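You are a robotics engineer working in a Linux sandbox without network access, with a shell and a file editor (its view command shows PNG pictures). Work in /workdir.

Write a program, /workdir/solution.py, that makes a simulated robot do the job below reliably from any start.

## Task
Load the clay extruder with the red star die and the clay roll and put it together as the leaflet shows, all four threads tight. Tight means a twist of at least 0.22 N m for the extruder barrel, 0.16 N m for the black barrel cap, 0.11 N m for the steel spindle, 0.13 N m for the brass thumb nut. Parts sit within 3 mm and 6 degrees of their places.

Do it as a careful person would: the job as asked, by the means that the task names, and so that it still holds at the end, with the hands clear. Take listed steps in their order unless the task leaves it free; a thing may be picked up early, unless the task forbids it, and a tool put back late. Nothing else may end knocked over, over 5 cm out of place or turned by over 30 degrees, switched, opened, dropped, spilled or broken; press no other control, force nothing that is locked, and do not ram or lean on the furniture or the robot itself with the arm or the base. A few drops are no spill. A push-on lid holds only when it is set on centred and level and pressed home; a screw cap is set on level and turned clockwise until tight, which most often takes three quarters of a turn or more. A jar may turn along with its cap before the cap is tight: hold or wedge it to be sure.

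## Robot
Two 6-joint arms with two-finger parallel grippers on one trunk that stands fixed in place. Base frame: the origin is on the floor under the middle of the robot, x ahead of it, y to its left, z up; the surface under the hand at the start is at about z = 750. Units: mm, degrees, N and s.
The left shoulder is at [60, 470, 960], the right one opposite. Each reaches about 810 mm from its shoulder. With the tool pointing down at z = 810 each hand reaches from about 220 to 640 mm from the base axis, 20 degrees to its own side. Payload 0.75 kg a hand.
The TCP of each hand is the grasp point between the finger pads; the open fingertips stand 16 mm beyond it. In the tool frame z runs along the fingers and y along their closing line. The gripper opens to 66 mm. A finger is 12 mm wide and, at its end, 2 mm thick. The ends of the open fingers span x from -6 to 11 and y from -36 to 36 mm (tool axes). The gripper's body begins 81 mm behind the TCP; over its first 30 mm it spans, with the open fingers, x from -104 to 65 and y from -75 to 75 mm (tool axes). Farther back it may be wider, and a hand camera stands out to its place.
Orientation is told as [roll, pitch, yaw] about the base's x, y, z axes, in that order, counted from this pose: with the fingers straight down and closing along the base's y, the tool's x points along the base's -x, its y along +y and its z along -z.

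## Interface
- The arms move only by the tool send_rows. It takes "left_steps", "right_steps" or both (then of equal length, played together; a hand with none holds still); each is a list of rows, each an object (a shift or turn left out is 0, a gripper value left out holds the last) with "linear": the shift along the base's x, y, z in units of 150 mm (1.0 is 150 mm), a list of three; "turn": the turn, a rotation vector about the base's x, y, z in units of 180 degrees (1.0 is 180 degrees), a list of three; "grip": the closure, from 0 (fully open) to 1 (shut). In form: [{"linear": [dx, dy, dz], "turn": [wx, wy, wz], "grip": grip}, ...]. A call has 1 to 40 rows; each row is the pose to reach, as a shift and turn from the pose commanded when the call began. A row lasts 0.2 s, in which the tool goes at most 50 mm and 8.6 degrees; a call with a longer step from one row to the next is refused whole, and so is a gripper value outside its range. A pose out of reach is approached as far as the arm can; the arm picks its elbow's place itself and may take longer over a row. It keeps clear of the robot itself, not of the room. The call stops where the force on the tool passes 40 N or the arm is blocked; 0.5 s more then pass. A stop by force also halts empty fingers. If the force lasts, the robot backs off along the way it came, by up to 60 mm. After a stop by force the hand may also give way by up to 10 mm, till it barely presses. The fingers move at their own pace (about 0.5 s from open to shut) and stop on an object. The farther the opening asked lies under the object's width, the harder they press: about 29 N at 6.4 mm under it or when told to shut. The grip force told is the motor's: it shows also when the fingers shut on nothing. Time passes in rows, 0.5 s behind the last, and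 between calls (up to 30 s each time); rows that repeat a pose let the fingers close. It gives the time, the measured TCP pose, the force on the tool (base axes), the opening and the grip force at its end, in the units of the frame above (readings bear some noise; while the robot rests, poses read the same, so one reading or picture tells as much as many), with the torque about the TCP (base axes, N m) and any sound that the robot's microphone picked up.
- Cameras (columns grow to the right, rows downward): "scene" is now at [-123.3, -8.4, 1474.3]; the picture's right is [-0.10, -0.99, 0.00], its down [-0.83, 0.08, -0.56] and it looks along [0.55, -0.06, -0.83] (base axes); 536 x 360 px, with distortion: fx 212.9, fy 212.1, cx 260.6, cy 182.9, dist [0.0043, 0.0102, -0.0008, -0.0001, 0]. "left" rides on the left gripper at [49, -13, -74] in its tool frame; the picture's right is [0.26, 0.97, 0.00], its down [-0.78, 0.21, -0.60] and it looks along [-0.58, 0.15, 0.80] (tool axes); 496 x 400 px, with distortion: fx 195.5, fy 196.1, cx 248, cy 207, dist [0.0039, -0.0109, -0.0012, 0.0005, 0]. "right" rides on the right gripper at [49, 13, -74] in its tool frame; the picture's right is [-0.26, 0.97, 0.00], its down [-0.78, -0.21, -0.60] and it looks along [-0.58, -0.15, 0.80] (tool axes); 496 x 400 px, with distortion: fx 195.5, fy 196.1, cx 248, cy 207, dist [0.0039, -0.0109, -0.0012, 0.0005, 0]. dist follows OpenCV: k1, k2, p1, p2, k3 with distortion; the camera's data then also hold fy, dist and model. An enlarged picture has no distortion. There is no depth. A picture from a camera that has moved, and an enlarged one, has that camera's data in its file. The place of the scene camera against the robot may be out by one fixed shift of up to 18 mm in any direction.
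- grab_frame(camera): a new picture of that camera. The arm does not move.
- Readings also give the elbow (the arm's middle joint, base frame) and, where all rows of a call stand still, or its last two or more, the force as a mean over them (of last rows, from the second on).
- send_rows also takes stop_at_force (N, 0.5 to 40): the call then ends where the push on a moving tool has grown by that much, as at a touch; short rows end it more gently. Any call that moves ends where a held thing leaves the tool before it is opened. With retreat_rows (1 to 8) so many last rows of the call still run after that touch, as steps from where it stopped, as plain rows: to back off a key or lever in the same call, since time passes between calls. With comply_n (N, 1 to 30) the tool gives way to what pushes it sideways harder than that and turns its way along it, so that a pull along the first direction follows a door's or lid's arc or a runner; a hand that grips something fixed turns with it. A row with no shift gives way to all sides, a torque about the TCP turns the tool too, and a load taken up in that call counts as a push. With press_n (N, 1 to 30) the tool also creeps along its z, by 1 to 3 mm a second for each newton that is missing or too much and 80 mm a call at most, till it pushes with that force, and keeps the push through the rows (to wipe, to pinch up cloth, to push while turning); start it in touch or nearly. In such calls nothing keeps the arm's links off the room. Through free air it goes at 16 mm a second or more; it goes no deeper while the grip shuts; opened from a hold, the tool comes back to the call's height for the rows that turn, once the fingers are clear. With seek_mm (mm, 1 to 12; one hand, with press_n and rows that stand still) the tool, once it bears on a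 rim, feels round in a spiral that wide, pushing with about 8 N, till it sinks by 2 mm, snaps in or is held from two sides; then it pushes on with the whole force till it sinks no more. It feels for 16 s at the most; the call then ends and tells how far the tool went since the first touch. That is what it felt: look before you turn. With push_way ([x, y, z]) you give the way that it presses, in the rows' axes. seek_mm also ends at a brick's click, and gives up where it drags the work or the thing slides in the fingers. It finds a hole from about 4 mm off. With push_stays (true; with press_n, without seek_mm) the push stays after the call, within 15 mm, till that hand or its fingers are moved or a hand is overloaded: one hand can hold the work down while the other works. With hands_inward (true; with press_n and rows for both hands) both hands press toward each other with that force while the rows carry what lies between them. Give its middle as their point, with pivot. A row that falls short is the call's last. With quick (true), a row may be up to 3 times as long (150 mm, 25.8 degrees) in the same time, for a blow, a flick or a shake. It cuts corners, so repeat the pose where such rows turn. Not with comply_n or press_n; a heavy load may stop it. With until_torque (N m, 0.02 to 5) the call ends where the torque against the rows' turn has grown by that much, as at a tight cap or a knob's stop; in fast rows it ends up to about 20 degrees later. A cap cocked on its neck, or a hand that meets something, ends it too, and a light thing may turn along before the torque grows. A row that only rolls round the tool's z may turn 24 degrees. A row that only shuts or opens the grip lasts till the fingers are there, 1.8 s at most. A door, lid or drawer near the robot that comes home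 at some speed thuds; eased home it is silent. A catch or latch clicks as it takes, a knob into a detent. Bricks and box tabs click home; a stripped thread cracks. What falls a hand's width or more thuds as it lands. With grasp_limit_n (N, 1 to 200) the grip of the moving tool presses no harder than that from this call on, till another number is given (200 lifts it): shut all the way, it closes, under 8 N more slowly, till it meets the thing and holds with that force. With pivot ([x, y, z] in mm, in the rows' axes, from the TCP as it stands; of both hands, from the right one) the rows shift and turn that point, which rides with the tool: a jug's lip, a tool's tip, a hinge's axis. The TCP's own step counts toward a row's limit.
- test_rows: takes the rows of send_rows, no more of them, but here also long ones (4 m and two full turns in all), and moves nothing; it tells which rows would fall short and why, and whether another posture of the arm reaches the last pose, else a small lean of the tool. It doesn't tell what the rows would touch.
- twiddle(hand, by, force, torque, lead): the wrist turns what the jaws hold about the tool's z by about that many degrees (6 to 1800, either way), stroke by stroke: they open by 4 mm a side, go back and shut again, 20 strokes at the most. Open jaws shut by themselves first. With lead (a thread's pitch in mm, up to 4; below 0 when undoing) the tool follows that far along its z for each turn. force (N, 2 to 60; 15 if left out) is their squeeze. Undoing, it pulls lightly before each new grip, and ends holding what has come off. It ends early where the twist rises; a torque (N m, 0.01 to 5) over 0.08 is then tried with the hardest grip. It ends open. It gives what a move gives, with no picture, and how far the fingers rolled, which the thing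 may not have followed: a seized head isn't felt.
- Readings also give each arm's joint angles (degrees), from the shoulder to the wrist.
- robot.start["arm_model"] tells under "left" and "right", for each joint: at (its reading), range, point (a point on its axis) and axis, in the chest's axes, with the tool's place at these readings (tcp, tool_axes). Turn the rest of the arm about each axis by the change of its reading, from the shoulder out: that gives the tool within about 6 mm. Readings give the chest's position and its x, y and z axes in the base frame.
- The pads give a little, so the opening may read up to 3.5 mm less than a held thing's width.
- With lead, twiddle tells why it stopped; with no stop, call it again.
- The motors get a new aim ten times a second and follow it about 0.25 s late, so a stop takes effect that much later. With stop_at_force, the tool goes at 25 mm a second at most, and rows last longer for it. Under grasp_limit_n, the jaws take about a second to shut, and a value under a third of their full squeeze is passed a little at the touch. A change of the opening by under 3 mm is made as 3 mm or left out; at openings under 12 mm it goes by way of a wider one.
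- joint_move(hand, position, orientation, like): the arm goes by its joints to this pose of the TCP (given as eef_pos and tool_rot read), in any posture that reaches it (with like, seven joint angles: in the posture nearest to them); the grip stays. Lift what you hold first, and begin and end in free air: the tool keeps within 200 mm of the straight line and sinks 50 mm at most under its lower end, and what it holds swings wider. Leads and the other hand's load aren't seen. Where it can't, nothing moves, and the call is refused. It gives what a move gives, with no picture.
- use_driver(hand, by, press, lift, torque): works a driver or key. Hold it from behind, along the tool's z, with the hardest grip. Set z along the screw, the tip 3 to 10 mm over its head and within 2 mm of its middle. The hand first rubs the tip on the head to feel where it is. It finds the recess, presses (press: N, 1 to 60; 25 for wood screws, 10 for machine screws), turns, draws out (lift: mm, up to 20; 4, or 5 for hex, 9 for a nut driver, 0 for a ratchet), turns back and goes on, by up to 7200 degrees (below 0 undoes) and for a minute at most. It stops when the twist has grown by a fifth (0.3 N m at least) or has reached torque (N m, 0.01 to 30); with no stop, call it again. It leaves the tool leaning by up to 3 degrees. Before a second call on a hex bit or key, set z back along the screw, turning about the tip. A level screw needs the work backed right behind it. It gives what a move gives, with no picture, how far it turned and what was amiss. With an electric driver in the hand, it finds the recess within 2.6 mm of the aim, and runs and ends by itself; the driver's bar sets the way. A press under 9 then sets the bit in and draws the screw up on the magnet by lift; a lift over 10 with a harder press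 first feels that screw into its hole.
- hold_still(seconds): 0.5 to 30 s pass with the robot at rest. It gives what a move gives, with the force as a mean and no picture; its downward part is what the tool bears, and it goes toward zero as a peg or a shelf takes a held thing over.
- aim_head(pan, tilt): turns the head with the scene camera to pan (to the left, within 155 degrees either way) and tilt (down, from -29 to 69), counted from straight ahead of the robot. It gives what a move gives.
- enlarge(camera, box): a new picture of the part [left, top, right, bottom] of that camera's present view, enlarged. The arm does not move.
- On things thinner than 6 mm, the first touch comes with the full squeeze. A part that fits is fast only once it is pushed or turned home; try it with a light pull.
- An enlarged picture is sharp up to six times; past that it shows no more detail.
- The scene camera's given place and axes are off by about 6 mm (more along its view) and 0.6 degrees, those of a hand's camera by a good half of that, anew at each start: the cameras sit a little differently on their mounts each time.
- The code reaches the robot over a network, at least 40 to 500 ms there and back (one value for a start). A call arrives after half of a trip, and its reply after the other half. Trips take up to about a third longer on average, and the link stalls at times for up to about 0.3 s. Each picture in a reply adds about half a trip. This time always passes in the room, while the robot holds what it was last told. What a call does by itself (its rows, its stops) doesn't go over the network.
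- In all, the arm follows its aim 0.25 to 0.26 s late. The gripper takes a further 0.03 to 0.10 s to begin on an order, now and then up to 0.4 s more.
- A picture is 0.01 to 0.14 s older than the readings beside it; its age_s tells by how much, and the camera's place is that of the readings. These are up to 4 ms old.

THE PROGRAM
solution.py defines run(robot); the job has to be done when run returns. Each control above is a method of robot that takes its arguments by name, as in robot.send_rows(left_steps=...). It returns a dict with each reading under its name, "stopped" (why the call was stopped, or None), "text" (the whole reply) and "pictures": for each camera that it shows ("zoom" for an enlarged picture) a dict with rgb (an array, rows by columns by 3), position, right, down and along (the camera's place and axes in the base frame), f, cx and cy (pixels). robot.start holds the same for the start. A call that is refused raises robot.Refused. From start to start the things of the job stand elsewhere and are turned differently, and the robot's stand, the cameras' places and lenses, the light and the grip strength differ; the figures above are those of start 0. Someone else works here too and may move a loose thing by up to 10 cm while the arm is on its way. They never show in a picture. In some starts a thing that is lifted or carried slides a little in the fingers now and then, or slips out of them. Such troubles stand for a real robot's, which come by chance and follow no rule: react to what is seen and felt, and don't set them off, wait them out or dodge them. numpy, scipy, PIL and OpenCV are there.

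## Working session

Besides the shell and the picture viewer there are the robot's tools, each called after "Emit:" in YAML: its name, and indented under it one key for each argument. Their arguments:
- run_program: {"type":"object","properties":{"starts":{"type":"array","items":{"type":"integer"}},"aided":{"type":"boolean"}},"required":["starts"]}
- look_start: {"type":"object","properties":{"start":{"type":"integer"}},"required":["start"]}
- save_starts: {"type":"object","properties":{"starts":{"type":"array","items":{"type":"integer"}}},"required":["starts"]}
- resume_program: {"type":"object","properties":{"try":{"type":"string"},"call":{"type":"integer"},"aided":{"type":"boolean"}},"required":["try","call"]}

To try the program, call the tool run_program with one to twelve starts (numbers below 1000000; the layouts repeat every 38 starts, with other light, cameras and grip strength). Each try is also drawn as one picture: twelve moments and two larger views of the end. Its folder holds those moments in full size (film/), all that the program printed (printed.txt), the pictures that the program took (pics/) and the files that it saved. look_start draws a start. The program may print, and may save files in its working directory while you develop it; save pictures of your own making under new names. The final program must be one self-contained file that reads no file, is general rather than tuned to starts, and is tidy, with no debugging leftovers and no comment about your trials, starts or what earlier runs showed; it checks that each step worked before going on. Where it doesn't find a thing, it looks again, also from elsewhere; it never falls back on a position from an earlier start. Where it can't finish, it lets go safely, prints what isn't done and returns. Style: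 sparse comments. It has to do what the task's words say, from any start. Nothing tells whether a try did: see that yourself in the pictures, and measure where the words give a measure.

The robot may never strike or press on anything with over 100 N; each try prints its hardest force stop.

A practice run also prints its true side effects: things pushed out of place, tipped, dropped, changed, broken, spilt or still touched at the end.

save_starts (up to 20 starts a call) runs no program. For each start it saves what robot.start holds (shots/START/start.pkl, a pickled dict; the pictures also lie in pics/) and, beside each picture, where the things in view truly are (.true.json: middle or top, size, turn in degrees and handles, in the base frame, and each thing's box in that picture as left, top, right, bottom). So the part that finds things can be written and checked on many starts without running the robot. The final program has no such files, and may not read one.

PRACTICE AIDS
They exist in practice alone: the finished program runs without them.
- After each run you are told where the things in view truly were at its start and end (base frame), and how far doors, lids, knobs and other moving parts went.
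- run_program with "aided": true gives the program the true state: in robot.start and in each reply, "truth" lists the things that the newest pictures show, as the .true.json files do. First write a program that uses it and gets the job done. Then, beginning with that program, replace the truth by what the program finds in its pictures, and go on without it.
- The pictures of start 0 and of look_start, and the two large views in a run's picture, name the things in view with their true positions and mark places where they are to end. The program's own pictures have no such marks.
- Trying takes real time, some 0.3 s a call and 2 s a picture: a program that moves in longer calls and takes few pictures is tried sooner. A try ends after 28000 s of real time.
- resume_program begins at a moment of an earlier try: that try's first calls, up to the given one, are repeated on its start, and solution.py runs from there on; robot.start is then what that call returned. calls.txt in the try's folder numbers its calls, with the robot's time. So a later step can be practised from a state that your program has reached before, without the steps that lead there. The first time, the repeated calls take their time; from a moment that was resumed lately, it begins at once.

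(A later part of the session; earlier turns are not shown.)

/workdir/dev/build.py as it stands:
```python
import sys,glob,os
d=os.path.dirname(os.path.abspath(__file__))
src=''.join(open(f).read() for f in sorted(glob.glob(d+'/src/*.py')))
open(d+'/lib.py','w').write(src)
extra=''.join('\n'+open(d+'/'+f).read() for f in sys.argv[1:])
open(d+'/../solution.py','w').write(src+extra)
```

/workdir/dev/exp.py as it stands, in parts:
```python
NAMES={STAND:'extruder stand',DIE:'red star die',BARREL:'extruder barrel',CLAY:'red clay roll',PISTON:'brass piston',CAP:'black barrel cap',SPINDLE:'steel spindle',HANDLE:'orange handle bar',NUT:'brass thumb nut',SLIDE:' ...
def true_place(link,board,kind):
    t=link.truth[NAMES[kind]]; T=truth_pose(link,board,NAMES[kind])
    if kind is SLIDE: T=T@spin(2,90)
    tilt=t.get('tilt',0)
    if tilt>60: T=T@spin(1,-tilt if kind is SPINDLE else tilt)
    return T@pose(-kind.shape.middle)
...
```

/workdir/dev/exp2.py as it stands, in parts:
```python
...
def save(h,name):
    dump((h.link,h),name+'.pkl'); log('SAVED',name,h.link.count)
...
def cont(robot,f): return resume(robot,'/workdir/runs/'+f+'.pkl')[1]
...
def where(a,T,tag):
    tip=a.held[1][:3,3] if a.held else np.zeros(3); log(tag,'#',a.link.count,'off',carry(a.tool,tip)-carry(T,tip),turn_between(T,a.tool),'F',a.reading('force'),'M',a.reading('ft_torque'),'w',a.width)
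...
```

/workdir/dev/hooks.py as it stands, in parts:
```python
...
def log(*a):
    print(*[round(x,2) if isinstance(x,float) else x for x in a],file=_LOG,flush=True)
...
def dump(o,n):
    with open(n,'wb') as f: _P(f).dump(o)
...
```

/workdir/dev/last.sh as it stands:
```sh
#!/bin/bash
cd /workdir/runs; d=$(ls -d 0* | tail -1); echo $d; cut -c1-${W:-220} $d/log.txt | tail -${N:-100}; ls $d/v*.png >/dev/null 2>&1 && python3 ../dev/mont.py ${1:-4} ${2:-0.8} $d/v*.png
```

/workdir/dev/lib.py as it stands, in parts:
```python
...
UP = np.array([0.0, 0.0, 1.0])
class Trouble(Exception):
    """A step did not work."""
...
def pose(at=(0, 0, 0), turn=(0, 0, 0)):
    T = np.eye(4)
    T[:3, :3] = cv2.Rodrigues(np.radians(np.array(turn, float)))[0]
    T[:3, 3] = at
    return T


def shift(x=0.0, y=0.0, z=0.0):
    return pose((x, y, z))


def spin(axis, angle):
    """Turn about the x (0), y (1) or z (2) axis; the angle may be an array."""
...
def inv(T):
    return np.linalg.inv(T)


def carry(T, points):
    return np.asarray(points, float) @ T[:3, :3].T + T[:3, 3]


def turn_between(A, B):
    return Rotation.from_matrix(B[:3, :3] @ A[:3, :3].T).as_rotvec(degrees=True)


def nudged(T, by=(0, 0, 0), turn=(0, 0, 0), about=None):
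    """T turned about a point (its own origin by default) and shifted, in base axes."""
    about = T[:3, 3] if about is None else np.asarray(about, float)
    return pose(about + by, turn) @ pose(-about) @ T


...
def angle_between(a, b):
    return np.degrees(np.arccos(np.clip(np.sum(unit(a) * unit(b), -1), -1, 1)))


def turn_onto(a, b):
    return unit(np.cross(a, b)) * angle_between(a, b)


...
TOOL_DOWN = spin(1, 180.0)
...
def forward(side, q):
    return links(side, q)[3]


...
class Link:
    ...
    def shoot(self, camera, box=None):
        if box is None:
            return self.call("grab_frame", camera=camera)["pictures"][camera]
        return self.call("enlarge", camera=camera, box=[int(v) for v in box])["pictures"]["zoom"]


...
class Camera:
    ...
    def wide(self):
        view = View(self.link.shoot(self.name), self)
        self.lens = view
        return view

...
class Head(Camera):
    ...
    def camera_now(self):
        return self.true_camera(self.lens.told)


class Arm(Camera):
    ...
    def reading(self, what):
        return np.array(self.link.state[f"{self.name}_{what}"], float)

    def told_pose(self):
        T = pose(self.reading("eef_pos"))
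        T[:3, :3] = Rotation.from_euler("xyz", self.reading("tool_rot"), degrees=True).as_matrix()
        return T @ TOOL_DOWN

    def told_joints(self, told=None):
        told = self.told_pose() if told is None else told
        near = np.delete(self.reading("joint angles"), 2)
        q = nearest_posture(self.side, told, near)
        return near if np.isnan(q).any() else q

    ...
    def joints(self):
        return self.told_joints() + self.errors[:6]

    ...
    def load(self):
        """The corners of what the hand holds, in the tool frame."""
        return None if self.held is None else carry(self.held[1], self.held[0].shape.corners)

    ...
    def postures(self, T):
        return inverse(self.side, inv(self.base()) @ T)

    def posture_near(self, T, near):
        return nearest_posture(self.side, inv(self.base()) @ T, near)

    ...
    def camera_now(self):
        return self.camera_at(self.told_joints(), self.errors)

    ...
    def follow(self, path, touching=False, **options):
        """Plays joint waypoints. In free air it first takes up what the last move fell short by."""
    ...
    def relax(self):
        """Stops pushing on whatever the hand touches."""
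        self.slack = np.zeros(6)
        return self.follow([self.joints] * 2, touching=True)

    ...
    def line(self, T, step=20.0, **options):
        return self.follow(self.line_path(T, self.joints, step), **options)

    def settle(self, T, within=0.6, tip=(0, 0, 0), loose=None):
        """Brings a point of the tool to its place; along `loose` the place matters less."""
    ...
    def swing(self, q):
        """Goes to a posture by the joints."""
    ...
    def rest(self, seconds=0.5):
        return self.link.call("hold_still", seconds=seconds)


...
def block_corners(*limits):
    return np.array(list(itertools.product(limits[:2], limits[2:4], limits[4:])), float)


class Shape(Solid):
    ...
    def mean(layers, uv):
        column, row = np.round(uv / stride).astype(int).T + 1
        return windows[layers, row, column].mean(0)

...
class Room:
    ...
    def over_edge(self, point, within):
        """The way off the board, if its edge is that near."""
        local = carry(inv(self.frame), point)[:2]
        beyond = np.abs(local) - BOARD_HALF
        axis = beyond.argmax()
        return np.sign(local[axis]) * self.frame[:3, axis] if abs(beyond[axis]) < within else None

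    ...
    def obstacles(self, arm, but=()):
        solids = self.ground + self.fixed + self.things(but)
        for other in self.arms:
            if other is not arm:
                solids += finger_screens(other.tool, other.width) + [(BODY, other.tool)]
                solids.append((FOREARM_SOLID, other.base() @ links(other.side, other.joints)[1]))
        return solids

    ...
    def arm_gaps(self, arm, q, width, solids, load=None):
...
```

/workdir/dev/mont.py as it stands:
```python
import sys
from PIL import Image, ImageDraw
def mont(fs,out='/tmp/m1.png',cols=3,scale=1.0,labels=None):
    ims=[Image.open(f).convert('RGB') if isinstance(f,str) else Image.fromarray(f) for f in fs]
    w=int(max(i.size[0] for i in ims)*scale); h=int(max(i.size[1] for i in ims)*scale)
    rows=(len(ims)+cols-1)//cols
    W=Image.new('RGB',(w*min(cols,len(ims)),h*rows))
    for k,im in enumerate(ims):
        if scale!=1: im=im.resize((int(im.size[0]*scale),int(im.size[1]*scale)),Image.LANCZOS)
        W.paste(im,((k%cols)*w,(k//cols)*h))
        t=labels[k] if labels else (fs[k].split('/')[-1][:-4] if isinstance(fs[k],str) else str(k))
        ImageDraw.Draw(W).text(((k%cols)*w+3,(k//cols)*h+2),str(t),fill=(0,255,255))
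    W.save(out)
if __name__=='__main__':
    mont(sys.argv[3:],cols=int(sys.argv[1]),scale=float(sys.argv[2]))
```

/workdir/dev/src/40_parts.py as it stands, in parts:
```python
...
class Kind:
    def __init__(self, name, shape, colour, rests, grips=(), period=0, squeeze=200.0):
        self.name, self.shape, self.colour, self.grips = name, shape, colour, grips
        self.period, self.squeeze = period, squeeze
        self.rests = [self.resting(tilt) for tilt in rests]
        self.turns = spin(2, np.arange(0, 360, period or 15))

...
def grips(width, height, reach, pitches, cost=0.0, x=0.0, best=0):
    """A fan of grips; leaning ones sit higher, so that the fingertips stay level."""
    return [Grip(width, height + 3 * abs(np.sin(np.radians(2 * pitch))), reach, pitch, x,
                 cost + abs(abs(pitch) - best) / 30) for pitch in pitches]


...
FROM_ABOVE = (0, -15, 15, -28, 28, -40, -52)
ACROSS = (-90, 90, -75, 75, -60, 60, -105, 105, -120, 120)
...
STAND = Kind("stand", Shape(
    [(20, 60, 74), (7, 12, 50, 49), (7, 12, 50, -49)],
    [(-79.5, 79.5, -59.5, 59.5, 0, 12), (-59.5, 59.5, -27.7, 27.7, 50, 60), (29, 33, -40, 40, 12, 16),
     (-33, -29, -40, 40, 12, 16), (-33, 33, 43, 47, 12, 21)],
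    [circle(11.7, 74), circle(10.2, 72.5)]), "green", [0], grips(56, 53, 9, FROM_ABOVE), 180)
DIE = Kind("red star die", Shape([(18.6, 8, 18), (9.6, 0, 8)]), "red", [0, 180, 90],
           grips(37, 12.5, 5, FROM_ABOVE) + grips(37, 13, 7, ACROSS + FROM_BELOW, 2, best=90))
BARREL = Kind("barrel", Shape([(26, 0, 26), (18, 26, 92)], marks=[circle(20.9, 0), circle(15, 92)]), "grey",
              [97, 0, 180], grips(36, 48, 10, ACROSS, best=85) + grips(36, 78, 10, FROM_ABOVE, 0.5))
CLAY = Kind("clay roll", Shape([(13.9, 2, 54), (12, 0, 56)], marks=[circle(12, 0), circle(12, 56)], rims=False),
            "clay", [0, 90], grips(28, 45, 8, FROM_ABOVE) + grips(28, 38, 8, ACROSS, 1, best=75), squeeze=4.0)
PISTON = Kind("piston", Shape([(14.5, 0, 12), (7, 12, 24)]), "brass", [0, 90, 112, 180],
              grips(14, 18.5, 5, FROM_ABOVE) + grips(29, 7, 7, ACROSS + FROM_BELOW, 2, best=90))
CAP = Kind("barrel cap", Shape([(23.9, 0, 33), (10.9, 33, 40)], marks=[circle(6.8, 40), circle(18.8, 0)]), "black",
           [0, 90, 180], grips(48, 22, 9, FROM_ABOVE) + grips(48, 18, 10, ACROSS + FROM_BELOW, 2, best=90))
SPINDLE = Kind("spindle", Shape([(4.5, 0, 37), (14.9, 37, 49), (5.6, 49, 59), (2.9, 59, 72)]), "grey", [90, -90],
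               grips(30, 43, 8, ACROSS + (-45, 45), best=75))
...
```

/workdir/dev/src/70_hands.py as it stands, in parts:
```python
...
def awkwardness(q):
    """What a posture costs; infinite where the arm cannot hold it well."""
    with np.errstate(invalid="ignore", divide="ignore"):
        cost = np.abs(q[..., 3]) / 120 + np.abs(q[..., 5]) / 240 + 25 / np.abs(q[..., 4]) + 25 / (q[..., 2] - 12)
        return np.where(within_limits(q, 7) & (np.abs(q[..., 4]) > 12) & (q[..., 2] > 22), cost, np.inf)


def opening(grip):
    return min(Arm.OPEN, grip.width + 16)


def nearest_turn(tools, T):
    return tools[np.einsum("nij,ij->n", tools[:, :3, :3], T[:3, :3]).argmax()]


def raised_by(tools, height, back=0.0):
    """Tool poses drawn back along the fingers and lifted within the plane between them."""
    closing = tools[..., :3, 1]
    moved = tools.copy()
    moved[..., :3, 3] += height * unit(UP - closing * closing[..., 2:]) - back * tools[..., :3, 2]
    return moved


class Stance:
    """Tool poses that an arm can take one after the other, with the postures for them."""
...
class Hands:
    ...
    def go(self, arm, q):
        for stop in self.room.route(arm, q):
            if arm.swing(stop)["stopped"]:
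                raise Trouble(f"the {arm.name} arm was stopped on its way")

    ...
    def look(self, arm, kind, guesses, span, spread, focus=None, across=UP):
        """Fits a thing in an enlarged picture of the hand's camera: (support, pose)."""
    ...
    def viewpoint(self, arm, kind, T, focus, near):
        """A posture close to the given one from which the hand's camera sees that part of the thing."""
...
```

```bash
cd /workdir/dev
python3 - <<'E'
s=open('src/40_parts.py').read()
s=s.replace("def __init__(self, name, shape, colour, rests, grips=(), period=0, squeeze=200.0):","def __init__(self, name, shape, colour, rests, grips=(), period=0, squeeze=200.0):")
s=s.replace("grips(36, 48, 10, ACROSS, best=85) + grips(36, 78, 10, FROM_ABOVE, 0.5))","grips(36, 50, 10, ACROSS, best=80) + grips(36, 72, 10, ACROSS, 0.7, best=80)\n              + grips(36, 78, 10, FROM_ABOVE, 0.5))")
s=s.replace("grips(28, 45, 8, FROM_ABOVE)","grips(28, 48, 6, FROM_ABOVE)")
open('src/40_parts.py','w').write(s)
E
cat >> src/70_hands.py <<'E'

    def pickings(self, arm, grip, kind, place, solids):
        tools = place @ kind.turns @ grip.tool
        paths = np.stack([raised_by(tools, 20, 40), raised_by(tools, 12), tools], 1)
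        return self.stance(arm, grip, paths, solids, angle_between(tools[:, :3, 2], -UP) / 60)

    def sight(self, arm, kind, span=14.0):
        """Finds a loose thing anew with the hand's camera."""
        place = self.room.places[kind]
        middle = carry(place, kind.shape.middle)
        upright = abs(place[2, 2]) > 0.7
        outward = self.room.over_edge(middle, kind.shape.radius + 5)
        guesses = [nudged(place, turn=(0, 0, yaw), about=middle)
                   for yaw in ((0,) if upright and not kind.period else (0, -3, 3, -6, 6, -10, 10))]
        if outward is not None and upright and not kind.period:
            level = nudged(place, turn=turn_onto(place[:3, 2] * np.sign(place[2, 2]), UP), about=middle)
            guesses += [nudged(level, turn=np.cross(UP, outward) * tilt, about=middle) for tilt in range(-8, 50, 6)]
        tilt = 0.3 if upright and outward is None else 5
        return self.look(arm, kind, guesses, span, (tilt, tilt, 4, 5, 5, 0.6 if outward is None else 3))

    def pick(self, kind, stance):
        arm, grip = stance.arm, stance.grip
        arm.grip(opening(grip))
        self.go(arm, stance.joints[0])
        support, place = self.sight(arm, kind)
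        if support < 0.45:
            raise Trouble(f"the {kind.name} is not where it was")
        self.room.places[kind] = place
        tool = nearest_turn(place @ spin(2, np.arange(0, 360, kind.period or 1)) @ grip.tool, stance.tools[-1])
        arm.line(raised_by(tool, 18))
        arm.settle(raised_by(tool, 12), 1.0, loose=UP)
        arm.line(raised_by(tool, 3), 5)
        arm.settle(tool, 0.9)
        arm.grip(0, grasp_limit_n=kind.squeeze)
        note("shut", arm.width, arm.reading("gripper_force"))
        arm.held = (kind, inv(arm.tool) @ self.room.places.pop(kind))
        arm.line(nudged(tool, (0, 0, 50)), 8)
        self.check_hold(arm, grip)

    def check_hold(self, arm, grip):
        """Measures how the thing sits in the fingers."""
        kind, hold = arm.held
        arm.rest()
        tool = arm.tool
        guesses = [nudged(tool @ hold, turn=tool[:3, 1] * angle, about=tool[:3, 3]) for angle in (0, -4, 4, -9, 9)]
        support, place = self.look(arm, kind, guesses, 5, (4, 4, 4, 2, 2, 2), across=arm.camera_now()[:3, 2])
        arm.held = (kind, inv(arm.tool) @ place)
        note("hold", arm.width, carry(arm.held[1], grip.point) - carry(inv(grip.tool), grip.point), turn_between(inv(grip.tool), arm.held[1]))

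    def let_go(self, arm, width, back=45.0):
        arm.relax()
        if arm.held is not None:
            self.room.places[arm.held[0]] = arm.tool @ arm.held[1]
        arm.grip(width, grasp_limit_n=200)
        arm.held = None
        arm.line(raised_by(arm.tool, 20, back), 8, touching=True)
E
cat > src/80_job.py <<'E'


# ---------------------------------------------------------------- the job

class Step:
    """Heights are those of the part's foot over the stand's: where it enters, comes to rest and ends."""

    def __init__(self, kind, host, focus, entry, rest, seat=None, torque=0.0, twists=()):
        self.kind, self.host, self.focus = kind, host, block_corners(*focus)
        self.entry, self.rest, self.seat = entry, rest, rest if seat is None else seat
        self.torque, self.twists = torque, twists


LEANS = (0, -15, 15, -28, -40, -52, -62, -75, -90)
STEPS = [Step(DIE, STAND, (-35, 35, -30, 30, 55, 76), 74, 66),
         Step(BARREL, DIE, (-22, 22, -22, 22, -6, 19), 84, 68, 62, 0.22, grips(52, 13, 7, LEANS)),
         Step(CLAY, BARREL, (-20, 20, -20, 20, 65, 93), 154, 115, 84),
         Step(PISTON, BARREL, (-20, 20, -20, 20, 65, 93), 154, 143, 140),
         Step(CAP, BARREL, (-20, 20, -20, 20, 65, 93), 154, 138, 132, 0.16, grips(48, 18, 9, LEANS)),
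         Step(SPINDLE, CAP, (-25, 25, -25, 25, 18, 41), 172, 150, 135, 0.11, grips(30, 43, 5, LEANS))]


class Job(Hands):
    def axis(self, height):
        return self.room.places[STAND] @ shift(z=height)

    def placings(self, arm, grip, step, solids, hold=None):
        hold = inv(grip.tool) if hold is None else hold
        tools = self.axis(step.rest) @ step.kind.turns @ inv(hold)
        path = [shift(z=step.entry - step.rest + 18) @ tools, tools, raised_by(tools, 20, 45)]
        if step.torque:
            path[2:] = [np.array([nudged(T, turn=(0, 0, -30), about=self.axis(0)[:3, 3]) for T in poses])
                        for poses in path[1:]]
        return self.stance(arm, grip, np.stack(path, 1), solids)

    def plan(self, step):
        kind, best = step.kind, (np.inf, None)
        for arm in self.arms:
            solids = self.room.obstacles(arm)
            for grip in kind.grips:
                picking = grip.cost < best[0] and self.pickings(arm, grip, kind, self.room.places[kind], solids)
                placing = picking and self.placings(arm, grip, step, self.room.obstacles(arm, [kind]))
                if placing and grip.cost + picking.cost + 2 * placing.cost < best[0]:
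                    best = (grip.cost + picking.cost + 2 * placing.cost, picking)
        return best[1]

    def find_axis(self, arm, kind, focus, near, rise=0.5):
        """Looks at a part of the assembly, and moves the whole of it to where that part is seen."""
        place = self.room.places[kind]
        self.go(arm, self.viewpoint(arm, kind, place, focus, near))
        support, seen = self.look(arm, kind, [place], 6, (0.2, 0.2, 2, 4, 4, rise), focus)
        if support < 0.45:
            raise Trouble(f"the {kind.name} is not where it should be")
        gap = carry(seen, focus.mean(0)) - carry(place, focus.mean(0))
        for part in self.built:
            self.room.places[part] = shift(*gap[:2]) @ self.room.places[part]
        return gap[2]

    def bring(self, arm, grip, step):
        """Takes the held part to just over its host; gives the tool's pose for the part at rest there."""
        stance = self.placings(arm, grip, step, self.room.obstacles(arm), arm.held[1])
        if stance is None:
            raise Trouble(f"the {step.kind.name} cannot be put in place as it is held")
        note("placing", stance.cost, stance.joints[1])
        self.find_axis(arm, step.host, step.focus, stance.joints[0])
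        self.go(arm, stance.joints[0])
        self.check_hold(arm, grip)
        turns = spin(2, np.arange(0, 360, 90 if step.kind.period else 1))
        return nearest_turn(self.axis(step.rest) @ turns @ inv(arm.held[1]), stance.tools[1])

    def insert(self, arm, tool, depth):
        """Lowers the held part by `depth` to the tool's pose, and works it in where it catches."""
        foot = arm.held[1][:3, 3]
        axis = carry(tool, foot)

        def height():
            return (carry(arm.tool, foot) - axis)[2]

        arm.line(nudged(tool, (0, 0, depth + 8)), 6)
        for over in (5, 1.5):
            arm.line(nudged(tool, (0, 0, depth + over)), 3)
            arm.settle(nudged(tool, (0, 0, depth + over)), 0.45, foot, UP)
        note("over", carry(arm.tool, foot) - axis, turn_between(tool, arm.tool))
        catches = 0
        while catches < 7:
            start = height()
            goal = max(start - (5 if start > depth - 4 else 9), -3)
            if catches:
                turns = np.linspace(0, 4 * np.pi, 17)[1:]
                sway = (0.8 + 0.55 * catches) * np.sin(turns / 4) ** 0.5
                poses = [nudged(tool, (r * np.cos(a), r * np.sin(a), max(start - 4, -3)), (0, 0, 3 * np.sin(a / 2)), axis)
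                         for a, r in zip(turns, np.nan_to_num(sway))]
            else:
                poses = [nudged(tool, (0, 0, z)) for z in np.linspace(start, goal, 4)[1:]]
            arm.follow([arm.posture_near(T, arm.joints) for T in poses], touching=True)
            note("down", catches, carry(arm.tool, foot) - axis, turn_between(tool, arm.tool), arm.reading("force"))
            if height() < 1.2:
                break
            catches = 0 if start - height() > 1.5 else catches + 1
        return height()

    def swing_path(self, arm, tool, angles, sink=0.0):
        path = [arm.joints]
        for part, angle in zip(np.linspace(0, 1, len(angles)), angles):
            path.append(arm.posture_near(nudged(tool, (0, 0, -sink * part), (0, 0, angle), self.axis(0)[:3, 3]), path[-1]))
        good = np.isfinite(awkwardness(np.array(path[1:])))
        return path[1:1 + (len(good) if good.all() else good.argmin())]

    def strokes(self, step):
        """The arm and grip with the longest easy stroke: a stance whose poses run clockwise."""
        best = None
        for arm, grip in itertools.product(self.arms, step.twists):
            solids = self.room.obstacles(arm, [step.kind])
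            tools = self.axis(step.seat) @ spin(2, -np.arange(0, 360, 5)) @ grip.tool
            high = shift(z=step.rest - step.seat) @ tools
            for q, upper, away in zip(*(arm.postures(T).swapaxes(0, 1) for T in (tools, high, raised_by(high, 20, 45)))):
                cost = np.maximum.reduce([awkwardness(q), awkwardness(upper), awkwardness(away)])
                cost[~(np.abs(np.roll(q, -1, 0) - q).max(1) < 14)] = np.inf
                good = np.isfinite(cost)
                if good.any():
                    cost[good] += np.where(self.room.arm_gaps(arm, q[good], opening(grip), solids) > 0.5, 0, np.inf)
                for count in (25, 19, 15, 11, 8, 6):
                    runs = (np.arange(72)[:, None] + np.arange(count)) % 72
                    total = cost[runs].max(1) + grip.cost / 2 + 45 / count
                    if total.min() < (np.inf if best is None else best.cost):
                        run = runs[total.argmin()]
                        best = Stance(arm, grip, total.min(), tools[run], q[run])
        if best is None:
            raise Trouble(f"neither hand can turn the {step.kind.name}")
        return best
E
cat > exp3.py <<'E'
note=log
def job_from(robot,f):
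    h=cont(robot,f)
    if not isinstance(h,Job): h.__class__=Job
    return h
def true_all(h,kinds):
    h.link.shoot('scene')
    for k in kinds: h.room.places[k]=true_place(h.link,h.board,k)
def tq(h,kind):
    h.link.shoot('scene'); t=h.link.truth[NAMES[kind]]; return [t['centre'],t['yaw'],t['tilt'],[z-760 for z in t['foot_top_z']]]
def park(h,arm): h.go(arm,arm.postures(shift(300,470*arm.side,1020)@TOOL_DOWN)[0])
def xstep(h,step):
    st=h.plan(step); a=st.arm; log('PLAN',step.kind.name,a.name,st.grip.pitch,st.cost)
    for o in h.arms:
        if o is not a and abs(o.tool[1,3])<400: park(h,o)
    h.pick(step.kind,st); T=h.bring(a,st.grip,step); h.T=T; h.st=st; save(h,'over_'+step.kind.name.split()[-1])
    z=h.insert(a,T,step.entry-step.rest); log('rest at',z+step.rest,tq(h,step.kind)); return a,st.grip,T
def xdone(h,a,g,step,z):
    h.let_go(a,opening(g)); h.room.places[step.kind]=h.axis(z); h.built.append(step.kind); log('let go',tq(h,step.kind))
E
cat > t12.py <<'E'
def run(robot):
    h=job_from(robot,'021_start6/f'); L,R=h.arms; room=h.room; h.built=[STAND,DIE,BARREL]
    L.held=None; h.let_go(L,66); room.places[BARREL]=h.axis(62); room.places[DIE]=h.axis(66)
    true_all(h,[CLAY,PISTON,CAP])
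    for step in STEPS[2:4]:
        a,g,T=xstep(h,step); xdone(h,a,g,step,step.seat); save(h,step.kind.name.split()[-1])
    a,g,T=xstep(h,STEPS[4]); save(h,'cap')
E
python3 build.py hooks.py exp.py exp2.py exp3.py t12.py
```

```text
(no output)
```

Emit:
resume_program:
  try: "021_start6"
  call: 238
  aided: true

```text
start 6: the program crashed; ended at 481 s after 101 calls; force stops 0; side effects: none; picture: runs/023_start6/film.png
truly, at the start (base frame, mm): extruder stand middle [500.0, 30.0, 797.0], turned -90.0 degrees; red star die middle [555.0, 256.0, 769.0], turned 133.0 degrees; red clay roll middle [527.0, 339.0, 788.0], turned 54.0 degrees; brass piston middle [425.0, 150.0, 772.0], turned 0.0 degrees; orange handle bar middle [365.0, -136.0, 766.0], turned 69.0 degrees; white catch slide middle [323.0, 93.0, 768.0], turned 59.0 degrees; extruder barrel middle [506.0, 156.0, 783.0], turned 6.0 degrees; black barrel cap middle [564.0, -93.0, 780.0], turned -175.0 degrees; steel spindle middle [298.0, -268.0, 775.0], turned -19.0 degrees; brass thumb nut middle [598.0, -231.0, 766.0], turned -148.0 degrees; blue round die middle [345.0, 190.0, 769.0], turned -90.0 degrees; extruder ware board middle [440.0, 30.0, 763.0], turned -90.0 degrees; yellow square die middle [345.0, 340.0, 769.0], turned -90.0 degrees; extruder leaflet middle [711.0, 33.0, 883.0], turned -91.0 degrees
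truly, at the end (base frame, mm): extruder stand middle [499.0, 31.0, 797.0], turned -90.0 degrees; brass piston middle [499.0, 32.0, 912.0], turned 120.0 degrees; orange handle bar middle [365.0, -136.0, 766.0], turned 69.0 degrees; white catch slide middle [323.0, 93.0, 768.0], turned 59.0 degrees; extruder barrel middle [499.0, 31.0, 868.0], turned 126.0 degrees; black barrel cap middle [564.0, -93.0, 780.0], turned -175.0 degrees; steel spindle middle [297.0, -265.0, 775.0], turned 68.0 degrees; brass thumb nut middle [598.0, -231.0, 766.0], turned -148.0 degrees; extruder ware board middle [440.0, 30.0, 763.0], turned -90.0 degrees; extruder leaflet middle [711.0, 33.0, 883.0], turned -91.0 degrees; blue round die middle [345.0, 190.0, 769.0], turned -90.0 degrees; yellow square die middle [345.0, 340.0, 769.0], turned -90.0 degrees
Traceback (most recent call last):
  File "solution.py", line 1655, in run
    a,g,T=xstep(h,STEPS[4]); save(h,'cap')
          ~~~~~^^^^^^^^^^^^
  File "solution.py", line 1641, in xstep
    st=h.plan(step); a=st.arm; log('PLAN',step.kind.name,a.name,st.grip.pitch,st.cost)
                       ^^^^^^
AttributeError: 'NoneType' object has no attribute 'arm'
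```

```bash
cd /workdir/dev; ./last.sh 4 0.7
```

```text
023_start6
PLAN clay roll left -28 1.92
look clay roll 0.91 [-0.05  0.05 -0.  ] [ 0.59 -0.15  0.19]
shut 27.0 5.7
look clay roll 0.94 [-0.66 -0.77 -0.  ] [-1.06  0.3   1.07]
hold 27.0 [-2.61 -0.44 -1.9 ] [ -76.84   -1.06 -145.92]
placing 0.99 [45.95 36.78 63.82  0.48 52.05  0.16]
look barrel 0.68 [ 0.06 -0.14 -0.03] [-0.63  1.38  0.08]
look clay roll 0.98 [ 0.58  0.74 -0.05] [-0.06  1.58  0.03]
hold 27.0 [-1.79  0.74 -2.25] [ -77.99   -0.7  -145.26]
SAVED over_roll 265
over [ 0.22  0.22 39.8 ] [ 0.22  0.13 -0.08]
down 0 [-0.74  1.15 33.4 ] [ 0.21  0.   -0.04] [-1.7  2.2  2.9]
down 0 [-0.79  0.33 24.3 ] [ 0.09  0.13 -0.03] [ 1.4 -1.8  3.6]
down 0 [-1.69  0.95 15.7 ] [ 0.09  0.13 -0.04] [ 2.3 -1.1  3.8]
down 0 [-0.42  1.26  6.41] [0.02 0.06 0.06] [ 1.4 -1.8  3.8]
down 0 [0.44 0.69 1.11] [-0.05 -0.01  0.16] [ 3.2 -2.4  7.8]
rest at 116.11 [[500.0, 31.0, 903.0], 121.0, 1, [115.0, 171.0]]
let go [[500.0, 31.0, 872.0], 122.0, 0, [84.0, 140.0]]
SAVED roll 290
PLAN piston left 28 1.95
look piston 0.87 [-0.04  0.04  0.  ] [0.16 0.33 0.03]
shut 13.0 32.1
look piston 0.92 [ 0.12 -0.26 -0.  ] [-0.53  1.17  0.22]
hold 13.0 [0.07 1.65 0.65] [-14.     0.31  26.39]
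placing 1.7 [  48.81   36.71   63.69  -10.4    53.61 -157.93]
look barrel 0.66 [ 0.06 -0.01  0.  ] [ 0.48 -0.21  0.1 ]
look piston 0.66 [ 0.45 -0.49  0.  ] [-0.15  1.86  0.07]
hold 13.0 [-0.74  0.18  0.03] [-13.38   0.43  26.71]
SAVED over_piston 317
over [-1.94  0.15  8.41] [ 0.36  0.17 -0.07]
down 0 [-0.83  0.1   2.42] [ 0.13 -0.04 -0.22] [ 2.  -4.3  3.2]
down 0 [-0.63  0.45 -1.97] [ 0.02 -0.21 -0.22] [ 1.  -3.2  3.2]
rest at 141.03 [[500.0, 31.0, 912.0], 120.0, 0, [140.0, 165.0]]
let go [[499.0, 32.0, 912.0], 120.0, 0, [140.0, 164.0]]
SAVED piston 339
```

```bash
cd /workdir/runs/023_start6; ls pics | grep -v scene | grep json; cat pics/$(ls pics | grep zoom.json | head -1); cat > /tmp/b.py <<'E'
import glob,json,cv2,numpy as np,sys
sys.path.insert(0,'/workdir/dev'); from mont import mont
fs=sorted(glob.glob('pics/*zoom.json')); out=[]
def ld(f):
    j=json.load(open(f)); im=cv2.imread(f[:-4]+'png')[...,::-1]; return j,im
for a,b in ((1,3),(5,7)):
    (ja,A),(jb,B)=ld(fs[a]),ld(fs[b]); s=ja['f']/jb['f']
    M=np.array([[s,0,ja['cx']-s*jb['cx']],[0,s,ja['cy']-s*jb['cy']]]); W=cv2.warpAffine(np.ascontiguousarray(B),M,A.shape[1::-1])
    g=lambda x:(255*(cv2.cvtColor(np.ascontiguousarray(x),cv2.COLOR_RGB2GRAY)/255)**.5).astype(np.uint8)
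    out+= [np.ascontiguousarray(A),W,np.dstack([g(A),g(W),g(W)])]
mont(out,cols=3,scale=.9)
E
python3 /tmp/b.py
```

```text
292_zoom.json
301_zoom.json
305_zoom.json
310_zoom.json
340_zoom.json
354_zoom.json
359_zoom.json
364_zoom.json
{"position": [549.6, 438.9, 920.2], "right": [0.9852, -0.1437, -0.0936], "down": [0.0181, -0.4551, 0.8903], "along": [-0.1705, -0.8788, -0.4457], "f": 641.8, "cx": 253.3, "cy": 554.2, "age_s": 0.09}
```

View /tmp/m1.png

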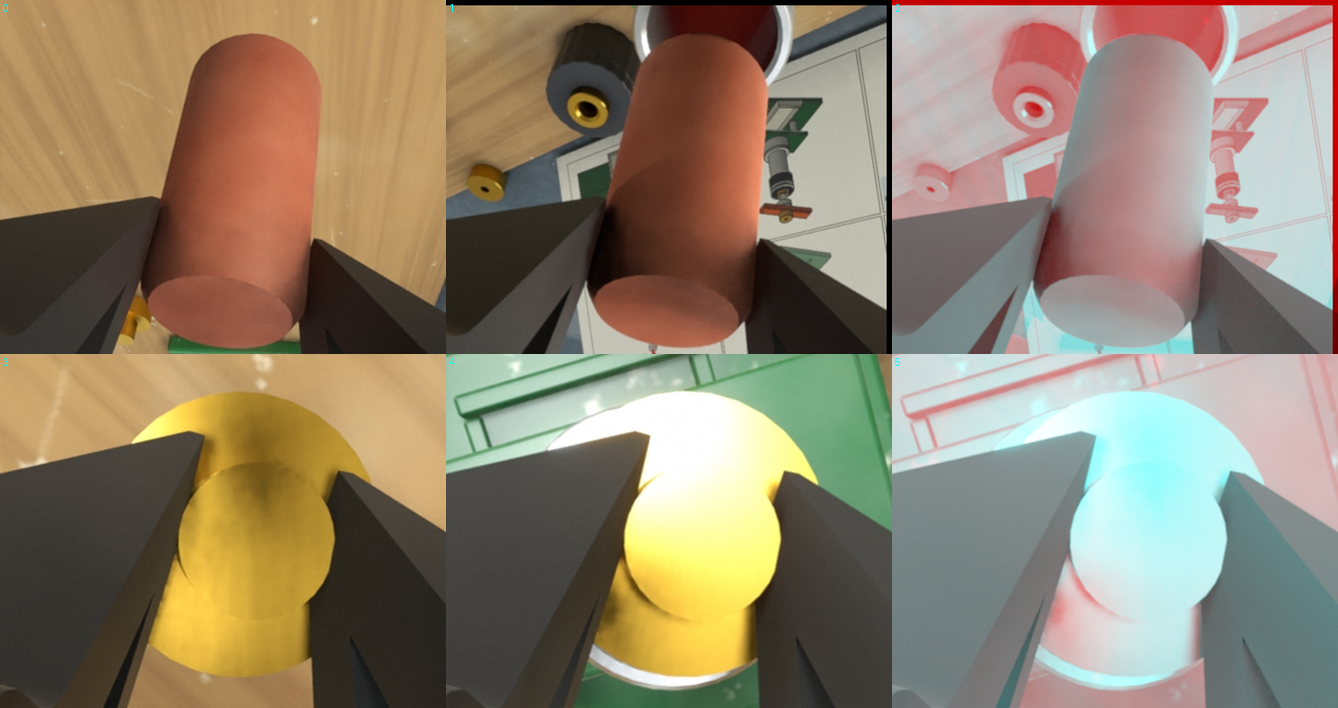

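```bash
cd /workdir/dev; cat > t13.py <<'E'
def run(robot):
    h=job_from(robot,'023_start6/piston'); L,R=h.arms; a=L; link=h.link
    a.line(nudged(a.tool,(0,0,40))); T0=a.tool; out=[]
    def rec(tag):
        v=a.wide(); j=np.delete(a.reading('joint angles'),2); t=a.told_pose(); c=v.told@inv(a.mount); f=forward(a.side,j)
        out.append((j,t,c)); log(tag,'cam-eef',(inv(t)@c)[:3,3],turn_between(t,c),'fk-eef',f[:3,3]-t[:3,3],turn_between(t,f),'q',a.told_joints()-j)
    for k in range(3): a.rest(); rec('rest')
    for k in range(6):
        a.line(nudged(T0,(0,0,.7*k))); rec('step')
    for k in range(4):
        a.line(nudged(T0,(-15*k,10*k,10*k),(0,0,10*k))); rec('move'); a.rest(); rec(' rest')
    log({k:v for k,v in link.state.items() if k.startswith('left')})
E
python3 build.py hooks.py exp.py exp2.py exp3.py t13.py
```

```text
(no output)
```

Emit:
resume_program:
  try: "023_start6"
  call: 339
  aided: true

```text
start 6: the program ran to its end; ended at 501 s after 35 calls; force stops 0; side effects: none; picture: runs/024_start6/film.png
truly, at the start (base frame, mm): extruder stand middle [500.0, 30.0, 797.0], turned -90.0 degrees; red star die middle [555.0, 256.0, 769.0], turned 133.0 degrees; red clay roll middle [527.0, 339.0, 788.0], turned 54.0 degrees; brass piston middle [425.0, 150.0, 772.0], turned 0.0 degrees; orange handle bar middle [365.0, -136.0, 766.0], turned 69.0 degrees; white catch slide middle [323.0, 93.0, 768.0], turned 59.0 degrees; extruder barrel middle [506.0, 156.0, 783.0], turned 6.0 degrees; black barrel cap middle [564.0, -93.0, 780.0], turned -175.0 degrees; steel spindle middle [298.0, -268.0, 775.0], turned -19.0 degrees; brass thumb nut middle [598.0, -231.0, 766.0], turned -148.0 degrees; blue round die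 middle [345.0, 190.0, 769.0], turned -90.0 degrees; extruder ware board middle [440.0, 30.0, 763.0], turned -90.0 degrees; yellow square die middle [345.0, 340.0, 769.0], turned -90.0 degrees; extruder leaflet middle [711.0, 33.0, 883.0], turned -91.0 degrees
truly, at the end (base frame, mm): extruder stand middle [499.0, 31.0, 797.0], turned -90.0 degrees; brass piston middle [496.0, 32.0, 919.0], turned 101.0 degrees; orange handle bar middle [365.0, -136.0, 766.0], turned 69.0 degrees; white catch slide middle [323.0, 93.0, 768.0], turned 59.0 degrees; extruder barrel middle [499.0, 31.0, 868.0], turned 126.0 degrees; black barrel cap middle [564.0, -93.0, 780.0], turned -175.0 degrees; steel spindle middle [297.0, -265.0, 775.0], turned 68.0 degrees; brass thumb nut middle [598.0, -231.0, 766.0], turned -148.0 degrees; extruder ware board middle [440.0, 30.0, 763.0], turned -90.0 degrees; blue round die middle [345.0, 190.0, 769.0], turned -90.0 degrees; extruder leaflet middle [711.0, 33.0, 883.0], turned -91.0 degrees; yellow square die middle [345.0, 340.0, 769.0], turned -90.0 degrees
```

```bash
cd /workdir/dev; W=400 ./last.sh 4 0.7
```

```text
024_start6
rest cam-eef [-1.07 -1.55 -0.47] [-0.13  0.09 -0.  ] fk-eef [-0.31 -0.63  0.18] [-0.04 -0.05 -0.04] q [-0.07 -0.01  0.04  0.02  0.04 -0.03]
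rest cam-eef [-1.32 -1.71 -0.15] [-0.09  0.15 -0.02] fk-eef [-0.31 -0.33 -0.42] [ 0.01  0.04 -0.04] q [-0.04 -0.02 -0.03 -0.03  0.02  0.  ]
rest cam-eef [-1.25 -1.62 -0.11] [-0.11  0.14 -0.03] fk-eef [-0.13 -0.43  0.16] [-0.07 -0.03 -0.04] q [-0.03 -0.    0.02 -0.03  0.06  0.01]
step cam-eef [-1.18 -1.83 -0.3 ] [-0.12  0.14 -0.  ] fk-eef [ 0.2  -0.33 -0.64] [ 0.06 -0.   -0.07] q [-0.01 -0.12  0.08  0.01  0.    0.07]
step cam-eef [-0.82 -1.87 -1.03] [-0.14  0.03  0.01] fk-eef [ 0.16 -0.32  0.7 ] [ 0.   -0.14 -0.07] q [-0.03 -0.02  0.13  0.09 -0.02  0.05]
step cam-eef [-0.97 -1.83 -0.48] [-0.12  0.11  0.02] fk-eef [ 0.16 -0.42  0.19] [-0.01 -0.07 -0.08] q [-0.02 -0.07  0.13  0.01 -0.01  0.07]
step cam-eef [-0.85 -2.05 -0.91] [-0.01  0.02  0.04] fk-eef [-0.16 -0.39 -0.29] [ 0.1  -0.03 -0.05] q [-0.06 -0.09  0.1   0.09 -0.07  0.  ]
step cam-eef [-0.96 -1.82 -0.46] [-0.12  0.15 -0.04] fk-eef [ 0.19 -0.7  -0.38] [-0.   -0.01 -0.15] q [-0.01 -0.14  0.16 -0.06  0.01  0.15]
step cam-eef [-1.07 -2.02 -0.36] [-0.06  0.15  0.01] fk-eef [-0.14 -0.64  0.26] [-0.02 -0.02 -0.09] q [-0.05 -0.07  0.16 -0.02 -0.05  0.05]
move cam-eef [-1.38 -1.8  -0.24] [-0.16  0.1   0.01] fk-eef [-0.15 -0.75  0.44] [-0.04 -0.07 -0.11] q [-0.06 -0.05  0.14  0.   -0.01  0.06]
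 rest cam-eef [-1.29 -1.71 -0.19] [-0.05  0.12 -0.03] fk-eef [ 0.54 -0.31  0.33] [-0.03 -0.07 -0.  ] q [ 0.01 -0.11  0.22  0.03 -0.04  0.02]
move cam-eef [-1.03 -2.28 -0.34] [-0.04  0.09  0.01] fk-eef [ 0.2  -0.15 -0.02] [ 0.02 -0.09 -0.04] q [-0.02 -0.02  0.01  0.07  0.06  0.01]
 rest cam-eef [-0.95 -1.94 -0.4 ] [-0.08  0.12 -0.01] fk-eef [ 0.26 -0.19  0.01] [ 0.03 -0.05  0.04] q [-0.02 -0.08  0.12  0.08 -0.05 -0.04]
move cam-eef [-1.02 -2.09 -0.36] [-0.05  0.09  0.1 ] fk-eef [ 0.34 -0.36 -0.26] [ 0.04 -0.05 -0.02] q [-0.01 -0.11  0.11  0.06  0.    0.01]
 rest cam-eef [-0.81 -1.85 -0.35] [-0.11  0.1  -0.02] fk-eef [ 0.61 -0.48 -0.27] [-0.01 -0.03 -0.05] q [ 0.02 -0.15  0.18 -0.01  0.03  0.07]
move cam-eef [-0.36 -2.34 -0.59] [-0.2   0.06  0.14] fk-eef [ 0.41 -0.16 -0.18] [0.03 0.01 0.02] q [ 0.02 -0.12  0.17  0.   -0.08  0.03]
 rest cam-eef [-0.71 -2.14 -0.45] [-0.08  0.07  0.04] fk-eef [ 0.55  0.09 -0.51] [ 0.14 -0.03  0.02] q [ 0.02 -0.13  0.11  0.09 -0.06  0.04]
{'left_eef_pos': [431.0, 72.8, 1066.6], 'left_tool_rot': [1.0, 28.2, 178.5], 'left_force': [2.2, -1.2, -3.6], 'left_ft_torque': [-0.1, -0.01, -0.12], 'left_gripper_width': 29.9, 'left_gripper_force': 0.1, 'left_joint angles': [54.7, 25.2, 0.0, 57.9, -22.1, 79.2, -126.3], 'left_elbow': [165.1, 321.9, 1206.1], 'left_mean force': [3.1, -2.71, -2.82], "left joints allow a turn about the tool's z of": 
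```

```bash
cd /workdir/runs/024_start6; ls film pics | tr '\n' ' '; python3 ../../dev/mont.py 3 0.9 $(ls pics/*left.png | sed -n '1p;4p;9p')
```

```text
film: 00_372s.png 01_392s.png 02_392s.png 03_414s.png 04_414s.png 05_436s.png 06_436s.png 07_459s.png 08_459s.png 09_482s.png 10_482s.png 11_501s.png  pics: 388_scene.json 388_scene.png 391_left.json 391_left.png 393_left.json 393_left.png 395_left.json 395_left.png 397_left.json 397_left.png 399_left.json 399_left.png 401_left.json 401_left.png 403_left.json 403_left.png 405_left.json 405_left.png 407_left.json 407_left.png 409_left.json 409_left.png 411_left.json 411_left.png 413_left.json 413_left.png 415_left.json 415_left.png 417_left.json 417_left.png 419_left.json 419_left.png 421_left.json 421_left.png 423_left.json 423_left.png 
```

View /tmp/m1.png

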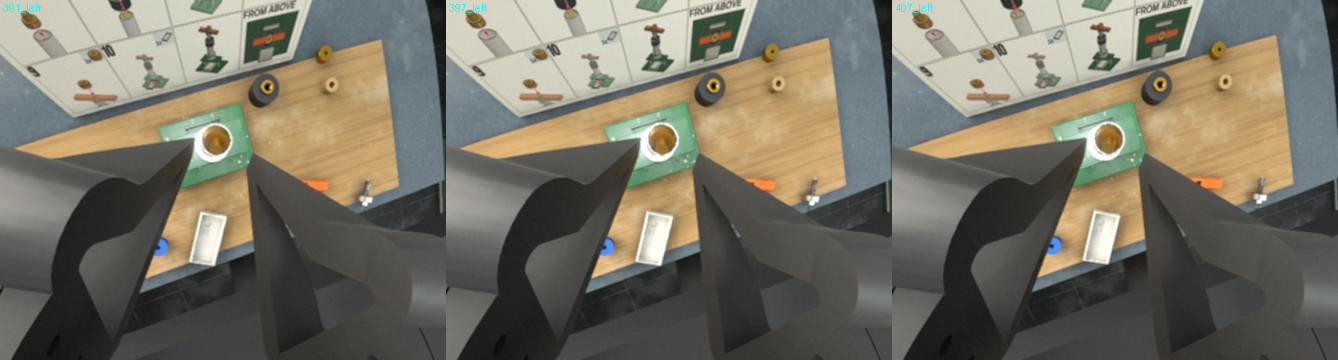

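```bash
cd /workdir/runs/024_start6; cat > /tmp/b.py <<'E'
import glob,json,cv2,numpy as np,sys
sys.path.insert(0,'/workdir/dev'); from mont import mont
out=[];lab=[]
for f in sorted(glob.glob('pics/*left.json'))[::2]:
    j=json.load(open(f)); im=cv2.imread(f[:-4]+'png')[...,::-1]
    hsv=cv2.cvtColor(np.ascontiguousarray(im),cv2.COLOR_RGB2HSV); m=((hsv[...,0]>55)&(hsv[...,0]<85)&(hsv[...,1]>60)&(hsv[...,2]>110)); m[:100]=0
    y,x=[int(np.median(a)) for a in np.nonzero(m)]
    out.append(cv2.resize(np.ascontiguousarray(im[y-45:y+45,x-45:x+45]),None,fx=3,fy=3,interpolation=cv2.INTER_CUBIC)); lab.append(f[5:8])
mont(out,cols=5,labels=lab)
E
python3 /tmp/b.py
```

```text
(no output)
```

View /tmp/m1.png

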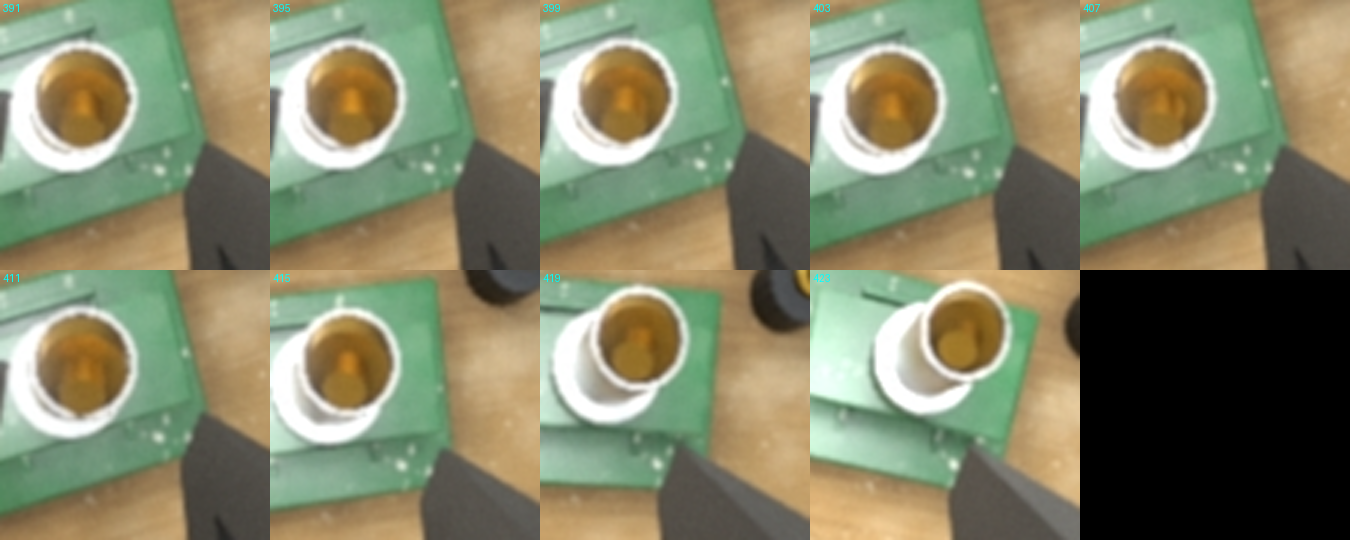

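```bash
cd /workdir/dev; cat > t13.py <<'E'
def run(robot):
    h=job_from(robot,'023_start6/piston'); L,R=h.arms; a=L; link=h.link; out=[]
    def rec(tag):
        a.rest(); v=a.wide(); j=np.delete(a.reading('joint angles'),2); t=a.told_pose(); out.append((j,t,v.told,link.state['time_s']))
    a.line(nudged(a.tool,(0,0,40))); rng=np.random.default_rng(0)
    for k in range(16):
        T=pose((300+rng.uniform(0,150),rng.uniform(200,500),rng.uniform(1000,1100)))@spin(2,rng.uniform(-60,0))@spin(1,rng.uniform(-45,10))@TOOL_DOWN@spin(2,rng.uniform(-160,160))
        a.swing(a.postures(T)[0]); rec(k); rec(k)
        if k%2==0: log(link.state['time_s'],tq(h,PISTON))
    pickle.dump(out,open('rd.pkl','wb'))
E
python3 build.py hooks.py exp.py exp2.py exp3.py t13.py
```

```text
(no output)
```

Emit:
resume_program:
  try: "023_start6"
  call: 339
  aided: true

```text
start 6: the program ran to its end; ended at 561 s after 89 calls; force stops 0; side effects: none; picture: runs/025_start6/film.png
truly, at the start (base frame, mm): extruder stand middle [500.0, 30.0, 797.0], turned -90.0 degrees; red star die middle [555.0, 256.0, 769.0], turned 133.0 degrees; red clay roll middle [527.0, 339.0, 788.0], turned 54.0 degrees; brass piston middle [425.0, 150.0, 772.0], turned 0.0 degrees; orange handle bar middle [365.0, -136.0, 766.0], turned 69.0 degrees; white catch slide middle [323.0, 93.0, 768.0], turned 59.0 degrees; extruder barrel middle [506.0, 156.0, 783.0], turned 6.0 degrees; black barrel cap middle [564.0, -93.0, 780.0], turned -175.0 degrees; steel spindle middle [298.0, -268.0, 775.0], turned -19.0 degrees; brass thumb nut middle [598.0, -231.0, 766.0], turned -148.0 degrees; blue round die middle [345.0, 190.0, 769.0], turned -90.0 degrees; extruder ware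 board middle [440.0, 30.0, 763.0], turned -90.0 degrees; yellow square die middle [345.0, 340.0, 769.0], turned -90.0 degrees; extruder leaflet middle [711.0, 33.0, 883.0], turned -91.0 degrees
truly, at the end (base frame, mm): extruder stand middle [499.0, 31.0, 797.0], turned -90.0 degrees; brass piston middle [496.0, 32.0, 919.0], turned 101.0 degrees; orange handle bar middle [365.0, -136.0, 766.0], turned 69.0 degrees; white catch slide middle [323.0, 93.0, 768.0], turned 59.0 degrees; extruder barrel middle [499.0, 31.0, 868.0], turned 126.0 degrees; black barrel cap middle [564.0, -93.0, 780.0], turned -175.0 degrees; steel spindle middle [297.0, -265.0, 775.0], turned 68.0 degrees; brass thumb nut middle [598.0, -231.0, 766.0], turned -148.0 degrees; yellow square die middle [345.0, 340.0, 769.0], turned -90.0 degrees; blue round die middle [345.0, 190.0, 769.0], turned -90.0 degrees
```

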